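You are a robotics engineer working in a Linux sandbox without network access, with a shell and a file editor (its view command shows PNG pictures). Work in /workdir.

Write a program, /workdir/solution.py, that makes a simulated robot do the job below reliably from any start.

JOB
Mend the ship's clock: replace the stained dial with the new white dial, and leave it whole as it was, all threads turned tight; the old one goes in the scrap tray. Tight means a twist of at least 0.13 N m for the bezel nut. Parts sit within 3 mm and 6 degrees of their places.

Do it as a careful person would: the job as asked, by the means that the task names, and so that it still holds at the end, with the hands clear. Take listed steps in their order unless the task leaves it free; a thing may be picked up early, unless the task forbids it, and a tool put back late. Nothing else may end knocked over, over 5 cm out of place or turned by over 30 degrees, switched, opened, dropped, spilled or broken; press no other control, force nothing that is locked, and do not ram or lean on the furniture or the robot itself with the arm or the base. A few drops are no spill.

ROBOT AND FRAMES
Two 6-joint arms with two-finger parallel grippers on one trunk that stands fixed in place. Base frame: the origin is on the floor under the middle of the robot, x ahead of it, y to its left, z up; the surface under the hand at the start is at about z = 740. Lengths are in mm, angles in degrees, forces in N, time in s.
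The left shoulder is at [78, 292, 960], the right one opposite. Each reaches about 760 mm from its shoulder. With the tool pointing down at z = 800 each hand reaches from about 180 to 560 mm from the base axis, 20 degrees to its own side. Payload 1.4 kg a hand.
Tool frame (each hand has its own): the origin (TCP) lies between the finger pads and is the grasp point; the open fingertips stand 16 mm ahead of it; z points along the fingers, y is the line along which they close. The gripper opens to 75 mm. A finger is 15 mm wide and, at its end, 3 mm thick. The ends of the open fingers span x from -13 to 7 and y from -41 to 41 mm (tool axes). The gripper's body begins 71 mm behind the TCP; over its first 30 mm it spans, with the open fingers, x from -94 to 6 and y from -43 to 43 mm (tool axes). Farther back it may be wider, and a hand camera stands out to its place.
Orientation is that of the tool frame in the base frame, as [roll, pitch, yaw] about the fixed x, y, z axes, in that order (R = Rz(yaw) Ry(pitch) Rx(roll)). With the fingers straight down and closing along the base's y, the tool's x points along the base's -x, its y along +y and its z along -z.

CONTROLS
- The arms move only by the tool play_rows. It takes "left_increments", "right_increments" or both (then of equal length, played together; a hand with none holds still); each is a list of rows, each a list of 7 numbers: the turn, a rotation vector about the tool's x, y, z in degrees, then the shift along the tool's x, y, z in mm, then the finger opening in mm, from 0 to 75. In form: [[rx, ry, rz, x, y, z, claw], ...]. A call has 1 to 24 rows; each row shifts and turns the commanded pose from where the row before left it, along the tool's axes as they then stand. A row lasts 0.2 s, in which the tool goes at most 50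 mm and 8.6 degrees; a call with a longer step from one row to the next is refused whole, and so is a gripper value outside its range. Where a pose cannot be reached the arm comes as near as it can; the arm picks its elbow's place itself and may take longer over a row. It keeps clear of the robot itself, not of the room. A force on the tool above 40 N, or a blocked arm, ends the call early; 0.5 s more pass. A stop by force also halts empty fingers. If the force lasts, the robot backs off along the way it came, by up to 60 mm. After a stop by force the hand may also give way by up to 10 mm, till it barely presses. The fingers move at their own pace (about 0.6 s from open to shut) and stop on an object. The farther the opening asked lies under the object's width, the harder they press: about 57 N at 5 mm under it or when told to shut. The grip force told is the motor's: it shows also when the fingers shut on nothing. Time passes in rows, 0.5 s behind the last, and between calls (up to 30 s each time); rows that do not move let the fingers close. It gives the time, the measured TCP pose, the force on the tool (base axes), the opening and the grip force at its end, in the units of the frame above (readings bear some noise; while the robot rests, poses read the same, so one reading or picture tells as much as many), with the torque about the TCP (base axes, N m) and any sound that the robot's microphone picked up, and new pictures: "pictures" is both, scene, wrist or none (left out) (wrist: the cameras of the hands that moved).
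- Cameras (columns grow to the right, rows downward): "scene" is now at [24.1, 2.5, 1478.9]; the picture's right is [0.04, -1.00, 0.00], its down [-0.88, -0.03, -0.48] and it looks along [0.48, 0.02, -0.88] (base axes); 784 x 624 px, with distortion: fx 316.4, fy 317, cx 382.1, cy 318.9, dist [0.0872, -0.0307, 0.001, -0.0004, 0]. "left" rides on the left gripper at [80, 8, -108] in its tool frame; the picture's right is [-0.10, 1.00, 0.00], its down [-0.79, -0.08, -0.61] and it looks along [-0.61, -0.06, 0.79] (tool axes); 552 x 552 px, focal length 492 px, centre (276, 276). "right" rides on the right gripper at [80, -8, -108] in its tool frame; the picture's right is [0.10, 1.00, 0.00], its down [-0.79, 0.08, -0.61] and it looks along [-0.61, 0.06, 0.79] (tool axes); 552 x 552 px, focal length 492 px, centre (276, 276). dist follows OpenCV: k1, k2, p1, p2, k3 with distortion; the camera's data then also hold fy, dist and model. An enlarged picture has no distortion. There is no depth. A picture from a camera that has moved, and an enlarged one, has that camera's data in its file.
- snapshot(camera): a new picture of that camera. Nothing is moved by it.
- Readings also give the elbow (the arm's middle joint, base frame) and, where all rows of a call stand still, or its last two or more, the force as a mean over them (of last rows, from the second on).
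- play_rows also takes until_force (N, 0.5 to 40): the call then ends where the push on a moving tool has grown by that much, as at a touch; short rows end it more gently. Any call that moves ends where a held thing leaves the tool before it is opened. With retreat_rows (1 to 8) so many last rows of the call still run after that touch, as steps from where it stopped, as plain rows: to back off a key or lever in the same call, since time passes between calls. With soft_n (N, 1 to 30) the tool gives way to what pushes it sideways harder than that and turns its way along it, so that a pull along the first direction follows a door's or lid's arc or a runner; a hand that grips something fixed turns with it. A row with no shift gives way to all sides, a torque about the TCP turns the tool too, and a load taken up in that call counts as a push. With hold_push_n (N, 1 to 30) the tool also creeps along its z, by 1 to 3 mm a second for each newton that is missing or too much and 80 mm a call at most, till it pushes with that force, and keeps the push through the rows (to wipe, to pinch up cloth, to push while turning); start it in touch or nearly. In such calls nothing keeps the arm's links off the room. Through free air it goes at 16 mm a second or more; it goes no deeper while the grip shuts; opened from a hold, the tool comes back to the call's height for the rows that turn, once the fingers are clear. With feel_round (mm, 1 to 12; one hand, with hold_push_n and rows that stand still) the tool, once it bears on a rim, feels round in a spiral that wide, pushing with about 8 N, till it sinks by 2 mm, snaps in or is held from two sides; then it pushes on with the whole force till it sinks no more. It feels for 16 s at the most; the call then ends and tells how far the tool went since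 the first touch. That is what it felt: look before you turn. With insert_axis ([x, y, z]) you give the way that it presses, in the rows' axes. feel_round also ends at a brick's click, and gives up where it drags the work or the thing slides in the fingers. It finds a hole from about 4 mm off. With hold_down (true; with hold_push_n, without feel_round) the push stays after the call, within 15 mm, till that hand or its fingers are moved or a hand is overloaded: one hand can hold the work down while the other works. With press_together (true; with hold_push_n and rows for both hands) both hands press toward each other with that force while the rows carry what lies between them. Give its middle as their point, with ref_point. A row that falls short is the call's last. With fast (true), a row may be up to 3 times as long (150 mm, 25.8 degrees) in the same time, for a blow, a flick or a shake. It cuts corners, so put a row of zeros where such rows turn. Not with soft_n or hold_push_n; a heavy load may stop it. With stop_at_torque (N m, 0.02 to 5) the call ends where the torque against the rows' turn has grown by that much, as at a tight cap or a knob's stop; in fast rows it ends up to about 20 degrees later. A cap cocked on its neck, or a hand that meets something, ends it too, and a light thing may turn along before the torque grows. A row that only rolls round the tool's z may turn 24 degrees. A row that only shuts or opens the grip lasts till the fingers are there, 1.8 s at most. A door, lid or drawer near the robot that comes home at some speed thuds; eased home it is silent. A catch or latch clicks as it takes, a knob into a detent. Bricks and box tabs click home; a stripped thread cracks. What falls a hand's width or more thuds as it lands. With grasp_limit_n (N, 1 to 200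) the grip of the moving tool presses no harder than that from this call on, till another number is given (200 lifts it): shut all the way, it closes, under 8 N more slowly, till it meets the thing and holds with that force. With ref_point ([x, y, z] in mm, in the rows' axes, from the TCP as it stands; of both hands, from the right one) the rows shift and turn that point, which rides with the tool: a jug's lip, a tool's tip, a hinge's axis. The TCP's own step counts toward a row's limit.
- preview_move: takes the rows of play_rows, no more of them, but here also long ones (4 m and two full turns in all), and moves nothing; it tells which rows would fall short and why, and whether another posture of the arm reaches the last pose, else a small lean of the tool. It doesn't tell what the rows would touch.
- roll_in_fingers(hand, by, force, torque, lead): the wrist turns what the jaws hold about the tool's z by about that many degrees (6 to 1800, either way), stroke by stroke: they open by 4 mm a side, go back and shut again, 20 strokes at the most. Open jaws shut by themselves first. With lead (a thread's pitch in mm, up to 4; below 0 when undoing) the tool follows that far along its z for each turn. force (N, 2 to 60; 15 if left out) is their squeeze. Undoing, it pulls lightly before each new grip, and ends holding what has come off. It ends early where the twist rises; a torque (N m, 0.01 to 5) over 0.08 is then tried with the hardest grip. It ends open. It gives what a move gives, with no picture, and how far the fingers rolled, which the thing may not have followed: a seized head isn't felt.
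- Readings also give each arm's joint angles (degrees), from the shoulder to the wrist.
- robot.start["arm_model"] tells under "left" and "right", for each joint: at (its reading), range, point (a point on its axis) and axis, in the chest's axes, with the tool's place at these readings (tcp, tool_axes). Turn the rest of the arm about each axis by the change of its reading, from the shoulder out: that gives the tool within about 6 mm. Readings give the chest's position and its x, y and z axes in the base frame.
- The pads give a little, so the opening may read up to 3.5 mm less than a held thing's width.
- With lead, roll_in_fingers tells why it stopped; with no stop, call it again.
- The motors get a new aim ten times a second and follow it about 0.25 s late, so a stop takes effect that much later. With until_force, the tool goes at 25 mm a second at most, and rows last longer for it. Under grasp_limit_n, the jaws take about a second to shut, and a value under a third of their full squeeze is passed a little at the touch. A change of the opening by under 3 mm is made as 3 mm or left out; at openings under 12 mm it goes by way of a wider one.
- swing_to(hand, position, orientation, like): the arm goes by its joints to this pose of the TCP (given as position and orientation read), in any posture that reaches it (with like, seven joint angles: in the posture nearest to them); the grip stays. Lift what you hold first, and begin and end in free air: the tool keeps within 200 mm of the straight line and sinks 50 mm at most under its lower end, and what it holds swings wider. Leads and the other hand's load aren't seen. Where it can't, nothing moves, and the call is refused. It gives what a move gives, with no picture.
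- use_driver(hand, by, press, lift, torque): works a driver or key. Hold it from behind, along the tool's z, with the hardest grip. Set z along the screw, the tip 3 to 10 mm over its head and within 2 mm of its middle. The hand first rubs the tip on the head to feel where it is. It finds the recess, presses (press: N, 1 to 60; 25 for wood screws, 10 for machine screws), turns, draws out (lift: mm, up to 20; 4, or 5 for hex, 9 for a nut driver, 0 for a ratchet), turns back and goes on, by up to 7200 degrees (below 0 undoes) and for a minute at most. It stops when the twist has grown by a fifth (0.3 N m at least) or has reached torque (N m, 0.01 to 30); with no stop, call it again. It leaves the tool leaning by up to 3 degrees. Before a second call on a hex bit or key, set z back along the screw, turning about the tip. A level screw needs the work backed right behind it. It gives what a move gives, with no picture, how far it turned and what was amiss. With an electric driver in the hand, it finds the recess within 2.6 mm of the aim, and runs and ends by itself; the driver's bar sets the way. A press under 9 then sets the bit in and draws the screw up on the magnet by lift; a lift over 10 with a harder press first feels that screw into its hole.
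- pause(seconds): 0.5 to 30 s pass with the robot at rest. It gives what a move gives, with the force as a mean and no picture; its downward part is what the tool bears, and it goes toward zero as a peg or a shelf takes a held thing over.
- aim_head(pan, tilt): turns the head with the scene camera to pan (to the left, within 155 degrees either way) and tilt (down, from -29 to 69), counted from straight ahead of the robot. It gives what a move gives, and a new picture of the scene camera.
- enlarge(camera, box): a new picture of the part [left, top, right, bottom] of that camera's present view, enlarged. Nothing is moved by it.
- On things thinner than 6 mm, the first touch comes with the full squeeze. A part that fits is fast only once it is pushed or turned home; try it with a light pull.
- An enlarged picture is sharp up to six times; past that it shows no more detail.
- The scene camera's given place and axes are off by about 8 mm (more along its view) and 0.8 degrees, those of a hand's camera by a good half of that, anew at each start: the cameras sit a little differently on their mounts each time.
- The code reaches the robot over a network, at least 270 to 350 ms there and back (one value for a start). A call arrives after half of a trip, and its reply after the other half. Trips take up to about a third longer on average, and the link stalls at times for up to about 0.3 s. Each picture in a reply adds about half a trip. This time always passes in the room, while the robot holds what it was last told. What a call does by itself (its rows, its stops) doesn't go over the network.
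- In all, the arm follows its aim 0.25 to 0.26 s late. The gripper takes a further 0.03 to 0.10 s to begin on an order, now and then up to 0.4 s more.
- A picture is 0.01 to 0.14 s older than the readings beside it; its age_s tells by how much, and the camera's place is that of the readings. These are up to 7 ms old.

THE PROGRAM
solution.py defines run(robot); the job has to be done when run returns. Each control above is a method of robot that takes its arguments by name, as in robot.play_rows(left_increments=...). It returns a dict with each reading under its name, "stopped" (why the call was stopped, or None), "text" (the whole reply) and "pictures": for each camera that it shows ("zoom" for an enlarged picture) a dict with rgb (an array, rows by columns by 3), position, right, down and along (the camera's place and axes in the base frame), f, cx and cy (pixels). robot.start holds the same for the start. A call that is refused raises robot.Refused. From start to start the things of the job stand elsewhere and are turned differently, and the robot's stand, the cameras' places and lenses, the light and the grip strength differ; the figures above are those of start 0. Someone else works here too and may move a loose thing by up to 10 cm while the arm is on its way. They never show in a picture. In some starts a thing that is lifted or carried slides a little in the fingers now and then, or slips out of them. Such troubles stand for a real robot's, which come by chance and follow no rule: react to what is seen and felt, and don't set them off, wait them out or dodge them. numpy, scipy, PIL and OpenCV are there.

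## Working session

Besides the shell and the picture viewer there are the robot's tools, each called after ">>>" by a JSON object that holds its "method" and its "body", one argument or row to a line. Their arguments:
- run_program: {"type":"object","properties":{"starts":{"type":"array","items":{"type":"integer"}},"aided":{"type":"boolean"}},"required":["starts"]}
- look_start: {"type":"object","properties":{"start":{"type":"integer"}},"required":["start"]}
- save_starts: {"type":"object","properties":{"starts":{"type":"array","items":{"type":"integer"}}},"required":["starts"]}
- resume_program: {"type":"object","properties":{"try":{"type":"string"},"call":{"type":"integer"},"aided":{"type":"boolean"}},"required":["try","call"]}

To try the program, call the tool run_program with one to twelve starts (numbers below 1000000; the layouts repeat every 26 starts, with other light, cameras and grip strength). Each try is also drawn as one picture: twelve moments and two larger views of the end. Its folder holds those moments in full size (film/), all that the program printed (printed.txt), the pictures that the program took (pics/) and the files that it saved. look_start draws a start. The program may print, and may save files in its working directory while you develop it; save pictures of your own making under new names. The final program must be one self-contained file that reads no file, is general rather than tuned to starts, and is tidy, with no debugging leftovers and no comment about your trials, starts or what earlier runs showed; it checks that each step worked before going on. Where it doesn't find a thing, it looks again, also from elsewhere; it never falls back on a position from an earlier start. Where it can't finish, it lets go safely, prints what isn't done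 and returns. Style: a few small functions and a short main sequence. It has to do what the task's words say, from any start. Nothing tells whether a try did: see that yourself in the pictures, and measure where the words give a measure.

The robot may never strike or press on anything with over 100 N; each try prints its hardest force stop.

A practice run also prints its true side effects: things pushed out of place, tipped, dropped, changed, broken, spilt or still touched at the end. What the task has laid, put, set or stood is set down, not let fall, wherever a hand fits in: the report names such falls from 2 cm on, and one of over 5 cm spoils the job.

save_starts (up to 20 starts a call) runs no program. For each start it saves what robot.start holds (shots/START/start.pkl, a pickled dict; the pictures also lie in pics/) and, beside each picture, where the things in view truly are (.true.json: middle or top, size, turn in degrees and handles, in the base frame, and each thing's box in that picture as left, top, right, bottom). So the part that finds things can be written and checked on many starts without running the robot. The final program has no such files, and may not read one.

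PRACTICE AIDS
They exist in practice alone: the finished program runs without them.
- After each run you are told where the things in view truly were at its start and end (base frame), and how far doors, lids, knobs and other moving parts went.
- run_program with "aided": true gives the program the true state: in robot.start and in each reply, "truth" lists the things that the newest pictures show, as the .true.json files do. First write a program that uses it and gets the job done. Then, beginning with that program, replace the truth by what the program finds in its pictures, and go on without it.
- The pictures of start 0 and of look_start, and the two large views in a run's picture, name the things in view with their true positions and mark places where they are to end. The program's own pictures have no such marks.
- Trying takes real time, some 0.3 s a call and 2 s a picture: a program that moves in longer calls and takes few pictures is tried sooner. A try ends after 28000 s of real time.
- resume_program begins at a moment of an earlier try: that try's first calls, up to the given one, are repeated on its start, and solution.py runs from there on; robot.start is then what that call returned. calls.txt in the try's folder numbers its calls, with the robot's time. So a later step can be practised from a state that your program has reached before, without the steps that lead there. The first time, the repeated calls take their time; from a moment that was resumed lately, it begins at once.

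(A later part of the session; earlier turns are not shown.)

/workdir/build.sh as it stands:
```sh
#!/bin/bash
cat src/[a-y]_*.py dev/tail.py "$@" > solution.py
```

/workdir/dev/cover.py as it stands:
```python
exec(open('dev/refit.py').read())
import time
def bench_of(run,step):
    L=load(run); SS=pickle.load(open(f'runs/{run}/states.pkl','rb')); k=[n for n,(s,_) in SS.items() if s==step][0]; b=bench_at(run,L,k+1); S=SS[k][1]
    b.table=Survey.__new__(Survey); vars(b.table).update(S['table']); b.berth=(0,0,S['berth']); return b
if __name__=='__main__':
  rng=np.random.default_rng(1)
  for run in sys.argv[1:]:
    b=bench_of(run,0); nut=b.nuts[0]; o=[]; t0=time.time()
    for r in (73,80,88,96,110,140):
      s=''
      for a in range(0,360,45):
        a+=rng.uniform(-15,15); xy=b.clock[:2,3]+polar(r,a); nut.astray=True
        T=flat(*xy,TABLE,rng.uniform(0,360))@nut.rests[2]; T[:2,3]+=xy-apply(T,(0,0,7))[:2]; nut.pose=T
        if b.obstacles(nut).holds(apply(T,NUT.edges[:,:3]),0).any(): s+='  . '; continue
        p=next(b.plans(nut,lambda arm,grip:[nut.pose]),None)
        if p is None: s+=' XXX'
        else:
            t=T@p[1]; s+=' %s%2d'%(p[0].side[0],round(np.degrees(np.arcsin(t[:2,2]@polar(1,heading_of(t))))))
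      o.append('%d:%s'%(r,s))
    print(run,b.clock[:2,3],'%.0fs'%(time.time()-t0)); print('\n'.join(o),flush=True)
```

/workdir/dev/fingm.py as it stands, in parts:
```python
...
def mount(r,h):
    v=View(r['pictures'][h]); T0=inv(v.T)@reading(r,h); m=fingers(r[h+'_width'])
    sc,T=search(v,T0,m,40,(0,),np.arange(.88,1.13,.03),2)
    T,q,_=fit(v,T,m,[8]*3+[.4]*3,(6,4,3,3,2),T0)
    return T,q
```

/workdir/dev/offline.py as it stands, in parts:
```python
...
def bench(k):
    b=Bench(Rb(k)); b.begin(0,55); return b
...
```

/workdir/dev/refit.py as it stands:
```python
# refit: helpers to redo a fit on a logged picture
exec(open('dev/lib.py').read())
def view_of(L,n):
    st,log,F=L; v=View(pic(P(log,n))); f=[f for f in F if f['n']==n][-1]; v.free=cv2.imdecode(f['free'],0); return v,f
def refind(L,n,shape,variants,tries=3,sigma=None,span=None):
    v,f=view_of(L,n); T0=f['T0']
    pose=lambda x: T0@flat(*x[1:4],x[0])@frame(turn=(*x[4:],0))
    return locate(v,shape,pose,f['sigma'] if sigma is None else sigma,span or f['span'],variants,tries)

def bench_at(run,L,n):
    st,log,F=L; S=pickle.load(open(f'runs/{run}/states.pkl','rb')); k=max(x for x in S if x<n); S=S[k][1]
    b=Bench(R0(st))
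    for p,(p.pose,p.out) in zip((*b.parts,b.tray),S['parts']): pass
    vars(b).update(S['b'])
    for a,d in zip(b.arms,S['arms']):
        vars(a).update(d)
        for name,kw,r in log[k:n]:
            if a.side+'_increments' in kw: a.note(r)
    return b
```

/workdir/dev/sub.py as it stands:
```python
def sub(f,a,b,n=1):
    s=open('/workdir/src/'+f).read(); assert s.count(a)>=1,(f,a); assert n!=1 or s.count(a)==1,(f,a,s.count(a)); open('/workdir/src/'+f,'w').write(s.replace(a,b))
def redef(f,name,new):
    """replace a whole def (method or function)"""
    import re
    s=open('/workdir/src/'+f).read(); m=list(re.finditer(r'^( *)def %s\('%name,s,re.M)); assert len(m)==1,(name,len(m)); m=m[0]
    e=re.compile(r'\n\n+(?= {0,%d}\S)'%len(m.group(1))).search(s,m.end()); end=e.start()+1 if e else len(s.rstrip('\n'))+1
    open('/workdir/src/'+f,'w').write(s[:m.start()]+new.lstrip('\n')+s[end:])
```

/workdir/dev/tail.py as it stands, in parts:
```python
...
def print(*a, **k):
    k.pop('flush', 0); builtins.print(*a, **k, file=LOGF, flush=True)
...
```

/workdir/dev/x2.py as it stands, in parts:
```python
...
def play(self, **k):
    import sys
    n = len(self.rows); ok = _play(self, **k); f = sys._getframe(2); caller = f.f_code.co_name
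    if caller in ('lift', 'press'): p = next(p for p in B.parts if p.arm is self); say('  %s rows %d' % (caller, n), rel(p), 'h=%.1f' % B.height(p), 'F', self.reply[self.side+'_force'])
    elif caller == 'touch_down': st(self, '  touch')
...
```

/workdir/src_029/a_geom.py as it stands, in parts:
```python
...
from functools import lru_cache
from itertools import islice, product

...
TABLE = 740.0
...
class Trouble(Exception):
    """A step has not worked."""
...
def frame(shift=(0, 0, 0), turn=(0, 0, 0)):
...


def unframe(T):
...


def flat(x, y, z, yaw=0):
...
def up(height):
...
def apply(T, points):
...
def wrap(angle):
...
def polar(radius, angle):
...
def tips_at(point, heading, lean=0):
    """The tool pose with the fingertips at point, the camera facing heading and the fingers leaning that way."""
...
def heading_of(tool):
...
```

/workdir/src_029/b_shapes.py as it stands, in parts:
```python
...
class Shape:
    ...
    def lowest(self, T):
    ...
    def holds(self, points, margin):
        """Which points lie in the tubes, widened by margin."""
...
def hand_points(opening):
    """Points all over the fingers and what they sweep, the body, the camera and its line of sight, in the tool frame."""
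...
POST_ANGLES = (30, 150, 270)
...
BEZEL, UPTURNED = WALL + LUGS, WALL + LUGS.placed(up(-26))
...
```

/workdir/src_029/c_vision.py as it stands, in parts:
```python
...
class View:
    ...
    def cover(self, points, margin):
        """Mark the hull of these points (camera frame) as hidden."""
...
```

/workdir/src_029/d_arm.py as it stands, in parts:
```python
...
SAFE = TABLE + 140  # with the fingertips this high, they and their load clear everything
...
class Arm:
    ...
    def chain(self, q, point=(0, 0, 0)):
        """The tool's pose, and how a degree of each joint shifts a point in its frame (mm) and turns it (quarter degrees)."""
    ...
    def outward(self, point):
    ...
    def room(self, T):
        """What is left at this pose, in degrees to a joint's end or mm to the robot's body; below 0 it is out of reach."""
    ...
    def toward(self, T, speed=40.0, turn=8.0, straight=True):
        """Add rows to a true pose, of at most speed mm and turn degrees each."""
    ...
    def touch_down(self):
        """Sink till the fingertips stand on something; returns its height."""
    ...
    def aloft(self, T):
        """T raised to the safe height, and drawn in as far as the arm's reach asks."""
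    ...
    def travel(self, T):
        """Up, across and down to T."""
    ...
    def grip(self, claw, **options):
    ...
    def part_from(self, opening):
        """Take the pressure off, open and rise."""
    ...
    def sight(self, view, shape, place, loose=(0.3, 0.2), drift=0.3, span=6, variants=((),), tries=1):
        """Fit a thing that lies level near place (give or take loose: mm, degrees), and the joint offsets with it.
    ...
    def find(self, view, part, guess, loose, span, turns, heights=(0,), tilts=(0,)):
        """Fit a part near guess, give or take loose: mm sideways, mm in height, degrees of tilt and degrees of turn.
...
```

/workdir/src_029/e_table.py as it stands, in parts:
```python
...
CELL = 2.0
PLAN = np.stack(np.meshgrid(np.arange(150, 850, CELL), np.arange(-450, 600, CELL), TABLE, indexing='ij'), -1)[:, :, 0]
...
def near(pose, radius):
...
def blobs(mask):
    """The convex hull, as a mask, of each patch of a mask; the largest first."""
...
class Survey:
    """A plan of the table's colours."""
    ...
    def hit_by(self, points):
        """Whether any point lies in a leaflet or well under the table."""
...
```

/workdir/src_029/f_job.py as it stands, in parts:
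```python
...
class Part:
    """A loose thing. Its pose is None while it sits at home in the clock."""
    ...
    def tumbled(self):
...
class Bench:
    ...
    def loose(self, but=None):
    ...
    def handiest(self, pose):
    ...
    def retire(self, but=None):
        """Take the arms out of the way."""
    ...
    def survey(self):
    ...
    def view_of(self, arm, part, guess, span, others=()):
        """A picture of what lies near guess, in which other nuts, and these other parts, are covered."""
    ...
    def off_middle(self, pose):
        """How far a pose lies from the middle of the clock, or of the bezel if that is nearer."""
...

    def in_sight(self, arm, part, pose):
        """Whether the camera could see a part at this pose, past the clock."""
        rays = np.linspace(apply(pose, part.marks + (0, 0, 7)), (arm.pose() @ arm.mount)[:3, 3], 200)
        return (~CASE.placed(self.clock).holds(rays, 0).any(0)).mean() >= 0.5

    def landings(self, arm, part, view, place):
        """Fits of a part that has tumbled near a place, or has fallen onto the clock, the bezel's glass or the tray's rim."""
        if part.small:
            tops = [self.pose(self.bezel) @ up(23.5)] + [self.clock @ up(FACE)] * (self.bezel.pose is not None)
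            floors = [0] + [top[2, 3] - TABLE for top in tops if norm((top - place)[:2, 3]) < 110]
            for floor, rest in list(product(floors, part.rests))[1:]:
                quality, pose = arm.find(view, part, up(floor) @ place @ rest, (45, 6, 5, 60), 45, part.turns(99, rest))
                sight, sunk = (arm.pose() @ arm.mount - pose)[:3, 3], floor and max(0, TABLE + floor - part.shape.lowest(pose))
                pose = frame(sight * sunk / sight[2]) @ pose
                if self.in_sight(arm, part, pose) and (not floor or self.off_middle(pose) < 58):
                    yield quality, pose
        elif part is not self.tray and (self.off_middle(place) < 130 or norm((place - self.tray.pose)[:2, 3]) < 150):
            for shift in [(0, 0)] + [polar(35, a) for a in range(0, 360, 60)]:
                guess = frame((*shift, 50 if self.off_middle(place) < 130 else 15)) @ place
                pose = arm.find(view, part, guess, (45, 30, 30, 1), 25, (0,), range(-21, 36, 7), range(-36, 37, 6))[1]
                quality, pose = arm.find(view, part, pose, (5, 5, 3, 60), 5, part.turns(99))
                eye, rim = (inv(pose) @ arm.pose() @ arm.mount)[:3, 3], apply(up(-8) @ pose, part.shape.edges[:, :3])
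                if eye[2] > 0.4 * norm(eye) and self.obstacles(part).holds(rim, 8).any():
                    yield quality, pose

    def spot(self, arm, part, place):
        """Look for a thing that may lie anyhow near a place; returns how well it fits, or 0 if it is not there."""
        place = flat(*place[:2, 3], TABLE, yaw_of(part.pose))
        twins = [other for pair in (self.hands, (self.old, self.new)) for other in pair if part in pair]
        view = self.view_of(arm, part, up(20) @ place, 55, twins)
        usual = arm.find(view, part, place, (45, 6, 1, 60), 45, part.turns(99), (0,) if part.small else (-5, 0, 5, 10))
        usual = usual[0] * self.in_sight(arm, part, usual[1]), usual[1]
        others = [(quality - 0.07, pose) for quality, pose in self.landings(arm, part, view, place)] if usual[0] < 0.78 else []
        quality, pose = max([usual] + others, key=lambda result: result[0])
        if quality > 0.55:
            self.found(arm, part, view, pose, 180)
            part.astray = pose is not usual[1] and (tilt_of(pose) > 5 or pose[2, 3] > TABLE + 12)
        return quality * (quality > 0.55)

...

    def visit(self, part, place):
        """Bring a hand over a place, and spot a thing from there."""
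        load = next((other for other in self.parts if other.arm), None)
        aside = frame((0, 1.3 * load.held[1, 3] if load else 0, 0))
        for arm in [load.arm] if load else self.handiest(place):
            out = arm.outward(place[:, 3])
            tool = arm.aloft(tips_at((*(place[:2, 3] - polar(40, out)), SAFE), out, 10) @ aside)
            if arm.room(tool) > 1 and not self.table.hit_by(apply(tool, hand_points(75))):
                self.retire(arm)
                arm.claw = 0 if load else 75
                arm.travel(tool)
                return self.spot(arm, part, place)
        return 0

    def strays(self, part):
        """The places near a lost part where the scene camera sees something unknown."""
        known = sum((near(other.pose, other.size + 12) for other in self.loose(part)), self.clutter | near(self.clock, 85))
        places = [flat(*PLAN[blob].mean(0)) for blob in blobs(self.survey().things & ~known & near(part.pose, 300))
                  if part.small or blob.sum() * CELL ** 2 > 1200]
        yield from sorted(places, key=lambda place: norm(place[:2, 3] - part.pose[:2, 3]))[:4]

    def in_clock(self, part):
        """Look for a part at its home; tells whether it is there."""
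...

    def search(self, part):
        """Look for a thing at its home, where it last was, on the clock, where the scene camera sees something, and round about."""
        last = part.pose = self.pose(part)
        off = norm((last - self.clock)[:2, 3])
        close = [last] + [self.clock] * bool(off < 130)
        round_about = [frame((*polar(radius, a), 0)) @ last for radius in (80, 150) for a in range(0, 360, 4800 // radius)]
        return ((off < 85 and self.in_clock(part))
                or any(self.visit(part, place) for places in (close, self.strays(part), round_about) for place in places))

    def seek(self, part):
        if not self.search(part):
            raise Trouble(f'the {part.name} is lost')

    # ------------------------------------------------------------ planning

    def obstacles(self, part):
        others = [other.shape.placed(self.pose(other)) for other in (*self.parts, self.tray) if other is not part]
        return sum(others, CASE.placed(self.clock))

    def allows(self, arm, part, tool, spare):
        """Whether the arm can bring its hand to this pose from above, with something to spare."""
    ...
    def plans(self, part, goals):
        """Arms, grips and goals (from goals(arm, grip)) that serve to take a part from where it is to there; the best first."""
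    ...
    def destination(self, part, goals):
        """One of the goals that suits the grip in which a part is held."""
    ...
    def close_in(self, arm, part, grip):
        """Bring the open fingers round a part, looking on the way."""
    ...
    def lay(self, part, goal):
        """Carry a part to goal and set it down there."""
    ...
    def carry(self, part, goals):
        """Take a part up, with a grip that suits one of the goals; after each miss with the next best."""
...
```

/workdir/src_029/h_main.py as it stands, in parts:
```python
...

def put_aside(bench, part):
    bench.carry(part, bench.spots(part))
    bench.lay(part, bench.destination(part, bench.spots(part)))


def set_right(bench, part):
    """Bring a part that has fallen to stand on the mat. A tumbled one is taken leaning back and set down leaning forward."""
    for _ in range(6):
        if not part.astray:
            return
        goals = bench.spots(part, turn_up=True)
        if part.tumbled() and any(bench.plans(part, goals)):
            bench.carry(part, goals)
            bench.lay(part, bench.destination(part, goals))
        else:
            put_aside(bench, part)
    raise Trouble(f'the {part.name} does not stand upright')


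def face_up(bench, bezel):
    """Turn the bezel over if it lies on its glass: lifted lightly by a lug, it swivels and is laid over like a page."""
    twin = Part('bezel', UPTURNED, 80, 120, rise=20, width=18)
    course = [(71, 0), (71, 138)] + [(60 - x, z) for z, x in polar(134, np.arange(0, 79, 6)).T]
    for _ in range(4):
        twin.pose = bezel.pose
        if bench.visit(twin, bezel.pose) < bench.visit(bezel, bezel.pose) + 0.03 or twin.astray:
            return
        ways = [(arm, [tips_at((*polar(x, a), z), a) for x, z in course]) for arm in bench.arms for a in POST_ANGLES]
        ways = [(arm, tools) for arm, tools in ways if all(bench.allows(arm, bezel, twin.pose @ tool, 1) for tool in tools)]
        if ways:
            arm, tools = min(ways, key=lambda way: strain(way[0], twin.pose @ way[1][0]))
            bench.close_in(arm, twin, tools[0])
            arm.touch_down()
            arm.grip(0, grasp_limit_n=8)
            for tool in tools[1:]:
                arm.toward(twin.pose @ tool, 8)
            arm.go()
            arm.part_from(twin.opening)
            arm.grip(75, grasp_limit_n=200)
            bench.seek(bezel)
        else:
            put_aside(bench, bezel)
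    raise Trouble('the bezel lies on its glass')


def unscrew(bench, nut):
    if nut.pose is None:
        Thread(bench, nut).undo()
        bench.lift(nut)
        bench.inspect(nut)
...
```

View /workdir/tmp/a.png

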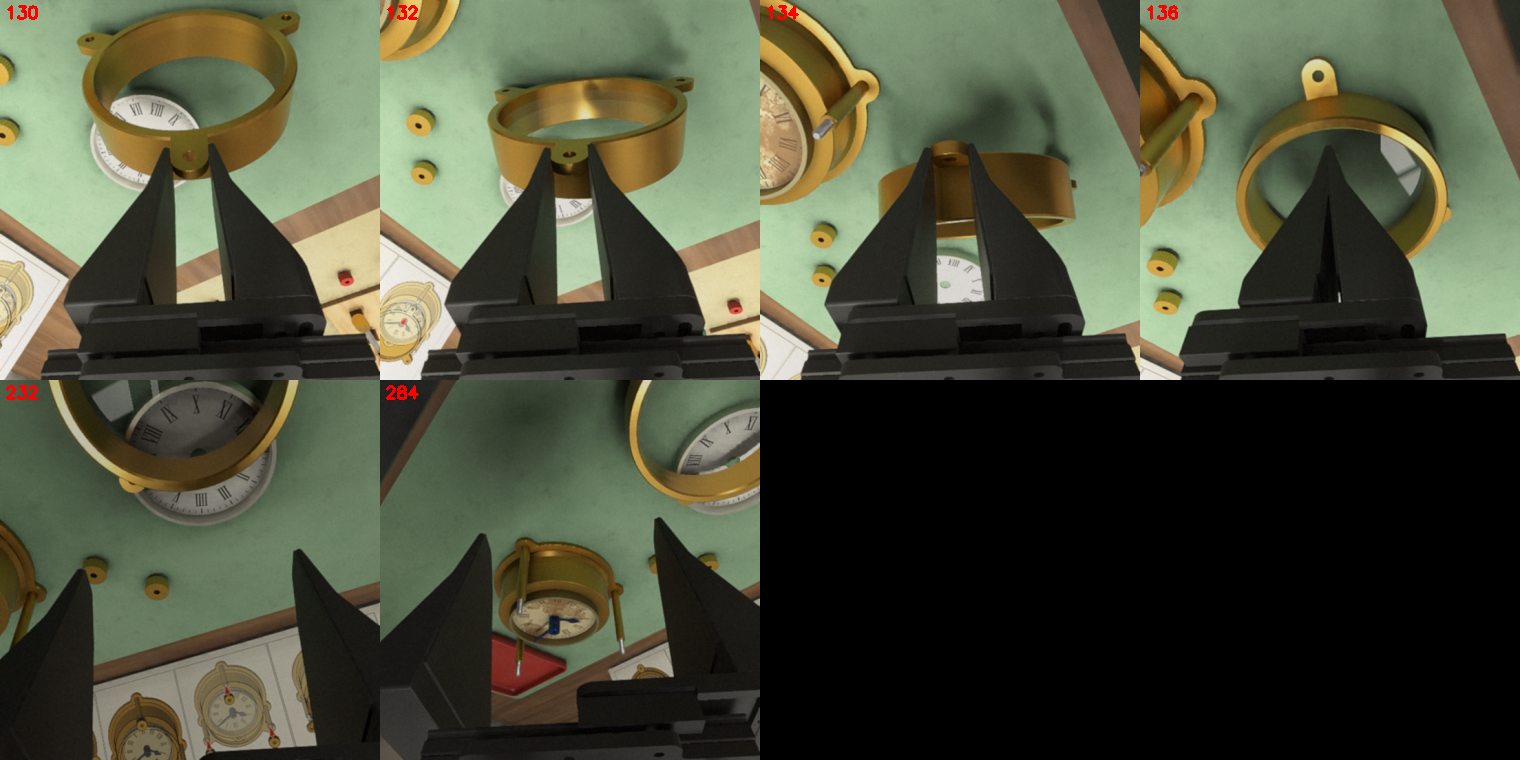

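```bash
cd /workdir && cat > tmp/ed.py <<'EOF'
exec(open('dev/sub.py').read())
redef('f_job.py','in_sight','''
    def in_sight(self, eye, part, pose):
        """The share of a part at this pose that nothing hides from a camera."""
        rays = np.linspace(apply(up(5) @ pose, part.shape.edges[::9, :3]), eye[:3, 3], 200)
        return 1 - self.obstacles(part).holds(rays, 0).any(0).mean()
''')
sub('f_job.py','''                sight, sunk = (arm.pose() @ arm.mount - pose)[:3, 3], floor and max(0, TABLE + floor - part.shape.lowest(pose))
                pose = frame(sight * sunk / sight[2]) @ pose
                if self.in_sight(arm, part, pose) and (not floor or self.off_middle(pose) < 58):
''','''                sight, sunk = (eye - pose)[:3, 3], floor and max(0, TABLE + floor - part.shape.lowest(pose))
                pose = frame(sight * sunk / sight[2]) @ pose
                borne = self.off_middle(pose) < 58 if floor else not self.table.hit_by(pose[None, :3, 3])
                if borne and self.in_sight(eye, part, pose) > 0.4:
''')
sub('f_job.py','''        if part.small:
            tops =''','''        eye = arm.pose() @ arm.mount
        if part.small:
            tops =''')
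sub('f_job.py','''                eye, rim = (inv(pose) @ arm.pose() @ arm.mount)[:3, 3], apply(up(-8) @ pose, part.shape.edges[:, :3])
                if eye[2] > 0.4 * norm(eye) and''','''                sight, rim = (inv(pose) @ eye)[:3, 3], apply(up(-8) @ pose, part.shape.edges[:, :3])
                if sight[2] > 0.4 * norm(sight) and''')
sub('f_job.py',"usual = usual[0] * self.in_sight(arm, part, usual[1]), usual[1]","usual = usual[0] * (self.in_sight(arm.pose() @ arm.mount, part, usual[1]) > 0.4), usual[1]")
redef('f_job.py','visit','''
    def visit(self, part, place):
        """Bring a hand to where its camera has the freest view of a place, and spot a thing from there."""
        load = next((other for other in self.parts if other.arm), None)
        aside, stands = frame((0, 1.3 * load.held[1, 3] if load else 0, 0)), []
        spread = [flat(*(place[:2, 3] + polar(25, a)), TABLE) for a in (0, 90, 180, 270)]
        for turn, arm in product((0, 45, -45, 80, -80), [load.arm] if load else self.handiest(place)):
            heading = arm.outward(place[:, 3]) + turn
            tool = arm.aloft(tips_at((*(place[:2, 3] - polar(40, heading)), SAFE), heading, 10) @ aside)
            if arm.room(tool) > 1 and not self.table.hit_by(apply(tool, hand_points(75))):
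                seen = np.mean([self.in_sight(tool @ arm.mount, part, T) for T in spread]) if part.small else 1
                drawn_in = norm((tool - place)[:2, 3]) > 90
                stands.append((seen - 0.01 * len(stands) - drawn_in, arm, tool))
        if not stands:
            return 0
        _, arm, tool = max(stands, key=lambda stand: stand[0])
        self.retire(arm)
        arm.claw = 0 if load else 75
        arm.travel(tool)
        return self.spot(arm, part, place)
''')
redef('f_job.py','strays','''
    def strays(self, part, last):
        """The places near a lost part's last one where the scene camera sees something unknown."""
        known = sum((near(other.pose, other.size + 12) for other in self.loose(part)), self.clutter | near(self.clock, 85))
        places = [flat(*PLAN[blob].mean(0)) for blob in blobs(self.survey().things & ~known & near(last, 300))
                  if part.small or blob.sum() * CELL ** 2 > 1200]
        yield from sorted(places, key=lambda place: norm((place - last)[:2, 3]))[:4]
''')
redef('f_job.py','search','''
    def search(self, part):
        """Look for a thing at its home, where it last was, on the clock, where the scene camera sees something, and round about.

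        Other edges can pass for a fallen part, so a weak fit of one counts only if there is no better.
        """
        last = part.pose = self.pose(part)
        off, best = norm((last - self.clock)[:2, 3]), (0, last, part.astray)
        if off < 85 and self.in_clock(part):
            return True
        round_about = [frame((*polar(radius, a), 0)) @ last for radius in (80, 150) for a in range(0, 360, 4800 // radius)]
        for place in chain([last], [self.clock] * bool(off < 130), self.strays(part, last), round_about):
            quality = self.visit(part, place)
            if quality > 0.66 * part.astray:
                return True
            best = max(best, (quality, part.pose, part.astray), key=lambda find: find[0])
        quality, part.pose, part.astray = best
        return quality > 0
''')
sub('a_geom.py',"from itertools import islice, product","from itertools import chain, islice, product")
redef('h_main.py','put_aside','''
def put_aside(bench, part, goals=None):
    bench.carry(part, goals or bench.spots(part))
    bench.lay(part, bench.destination(part, goals or bench.spots(part)))
''')
sub('h_main.py','''        if part.tumbled() and any(bench.plans(part, goals)):
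            bench.carry(part, goals)
            bench.lay(part, bench.destination(part, goals))
        else:
            put_aside(bench, part)
''','''        put_aside(bench, part, goals if part.tumbled() and any(bench.plans(part, goals)) else None)
''')
redef('h_main.py','face_up','''
def face_up(bench, bezel):
    """Turn the bezel over if it lies on its glass: lifted lightly by a lug, it swivels and is laid over like a page."""
    twin = Part('bezel', UPTURNED, 80, 120, rise=20, width=18)
    course = [(71, 0), (71, 132)] + [(60 - x, z) for z, x in polar(130, np.arange(0, 79, 6)).T]
    courses = [[tips_at((*polar(x, a), z), a) for x, z in course] for a in POST_ANGLES]

    def ways(pose):
        return ((arm, tools) for arm, tools in product(bench.arms, courses)
                if all(bench.allows(arm, bezel, pose @ tool, 1) for tool in tools[::3]))
    for _ in range(5):
        twin.pose = bezel.pose
        if bench.visit(twin, bezel.pose) < bench.visit(bezel, bezel.pose) + 0.03 or twin.astray:
            return
        arm, tools = next(ways(twin.pose), (None, None))
        if arm is None:
            spots = bench.spots(bezel)
            put_aside(bench, bezel, lambda arm, grip: (goal for goal in spots(arm, grip) if any(ways(goal))))
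            continue
        bench.close_in(arm, twin, tools[0])
        arm.touch_down()
        arm.grip(0, grasp_limit_n=14)
        for tool in tools[1:]:
            arm.toward(twin.pose @ tool, 8)
        arm.play()
        arm.part_from(twin.opening)
        arm.grip(twin.opening, grasp_limit_n=200)
        bench.seek(bezel)
    raise Trouble('the bezel lies on its glass')
''')
EOF
python tmp/ed.py && ./build.sh dev/x0.py dev/x2.py && grep -n "def chain\|chain(" src/*.py | head
```

```text
src/d_arm.py:38:        return self.chain(q)[0]
src/d_arm.py:40:    def chain(self, q, point=(0, 0, 0)):
src/d_arm.py:61:            now, J = self.chain(q)
src/d_arm.py:186:        now, J = self.pose(), self.chain(self.q + self.offset, point)[1]
src/f_job.py:320:        for place in chain([last], [self.clock] * bool(off < 130), self.strays(part, last), round_about):
```

```bash
cd /workdir && cat > tmp/ed.py <<'EOF'
exec(open('dev/sub.py').read())
sub('f_job.py','''                drawn_in = norm((tool - place)[:2, 3]) > 90
                stands.append((seen - 0.01 * len(stands) - drawn_in, arm, tool))''','''                stands.append((seen - 0.01 * len(stands), arm, tool))''')
EOF
python tmp/ed.py && ./build.sh dev/x0.py dev/x2.py && cat > tmp/t.py <<'EOF'
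exec(open('dev/cover.py').read().split("if __name__")[0])
for run,ns,k in (('029_start0',(194,238,372,76),0),('029_start15',(67,187,224),0),('029_start14',(95,),2),('029_start4',(57,166),1)):
    L=load(run)
    for n in ns:
        v,f=view_of(L,n); b=bench_at(run,L,n); S=pickle.load(open(f'runs/{run}/states.pkl','rb'))[min(pickle.load(open(f'runs/{run}/states.pkl','rb')))][1]
        b.table=Survey.__new__(Survey); vars(b.table).update(S['table'])
        arm=[a for a in b.arms if a.side==L[1][n-1][1]['camera']][0]; nut=b.nuts[k]
        f0=[f for f in L[2] if f['n']==n][0]; place=arm.pose()@arm.mount@f0['T0']; nut.pose=place
        b.view_of=lambda *a:v; t=time.time(); q=b.spot(arm,nut,place); print(run,n,'%.2f'%q,nut.pose[:3,3].round(),nut.astray,'%.1fs'%(time.time()-t))
b=bench_of('029_start0',0); nut=b.nuts[0]; nut.pose=b.clock.copy()
b.retire=lambda *a:0; b.spot=lambda arm,*a:arm.side
for a in b.arms: a.travel=lambda T,a=a:print('%s%.0f'%(a.side[0],wrap(heading_of(T)-a.outward(T[:,3]))),end=' ')
t=time.time()
for r in (0,80,100,130):
    for a in range(0,360,45): b.visit(nut,frame((*polar(r,a),0))@b.clock)
    print(r,time.time()-t)
EOF
python tmp/t.py
```

```text
029_start0 194 0.00 [452. 101. 740.] False 1.0s
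029_start0 238 0.00 [600.  80. 741.] False 0.5s
029_start0 372 0.00 [670. 137. 734.] False 0.6s
029_start0 76 0.80 [381.  35. 808.] True 1.0s
029_start15 67 0.00 [ 554. -228.  739.] False 0.4s
029_start15 187 0.74 [332. -24. 818.] True 1.0s
029_start15 224 0.73 [330. -25. 819.] True 1.0s
029_start14 95 0.58 [212.  10. 754.] True 1.0s
029_start4 57 0.60 [207. -20. 744.] False 1.0s
029_start4 166 0.56 [344.  45. 818.] True 1.1s
l0 l0 l0 l0 l0 l0 l0 l0 0 1.0759532451629639
r48 l-86 l0 l0 l0 r0 r0 r49 80 2.466670274734497
r48 l-49 l0 l0 l0 l0 r0 r0 100 3.914588212966919
l0 l0 l0 l0 l0 r0 r0 r0 130 5.634434938430786
```

```bash
cd /workdir && cat > tmp/t.py <<'EOF'
exec(open('dev/cover.py').read().split("if __name__")[0])
run,n='029_start0',194
L=load(run); v,f=view_of(L,n); b=bench_at(run,L,n); arm=[a for a in b.arms if a.side==L[1][n-1][1]['camera']][0]; nut=b.nuts[0]
f0=[f for f in L[2] if f['n']==n][0]; eye=arm.pose()@arm.mount; pose=eye@f0['T']; print(unframe(pose),unframe(b.clock),eye[:3,3],b.in_sight(eye,nut,pose), b.in_sight(eye,nut,up(-5)@pose))
print([ (x['centre']) for x in L[1][n-1][2]['truth'] if 'nut' in x['name'] or 'case' in x['name']])
EOF
python tmp/t.py; python ov.py 029_start0 1 600 r194
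```

```text
[454.3  116.51 740.33  -0.15   0.42 154.48] [ 376.19   75.49  740.     -0.     -0.   -107.39] [331.11 170.69 981.12] 0.3913043478260869 0.4347826086956522
[[380.0, 77.0, 783.0], [377.0, 63.0, 800.0], [457.0, 122.0, 746.0], [426.0, 128.0, 822.0], [306.0, 98.0, 822.0], [280.0, 472.0, 747.0]]
```

View /workdir/tmp/a.png

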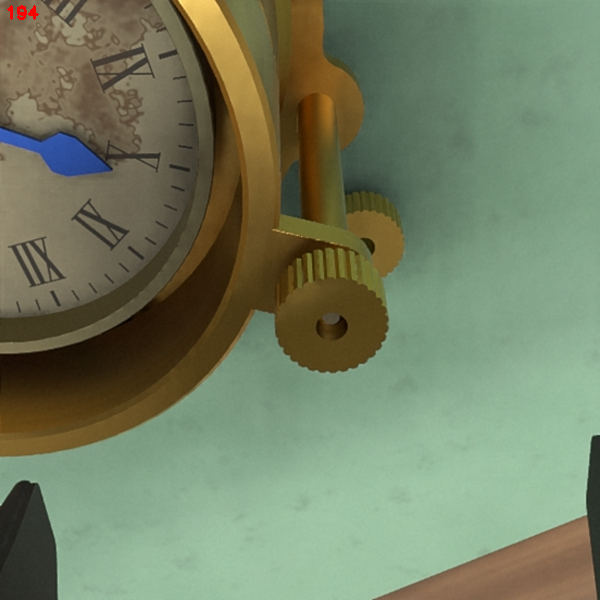

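```bash
cd /workdir && timeout 500 python dev/fake.py 14 && ./build.sh dev/x0.py dev/x2.py && cp -r src src_030
```

```text
== 14 bezel0 minul0 hourr0 stair0 whitl0 hourr0 minul0 bezel0 bezel0 bezer0 bezer0   calls 300 pics 182 sim 959 cpu 19
```

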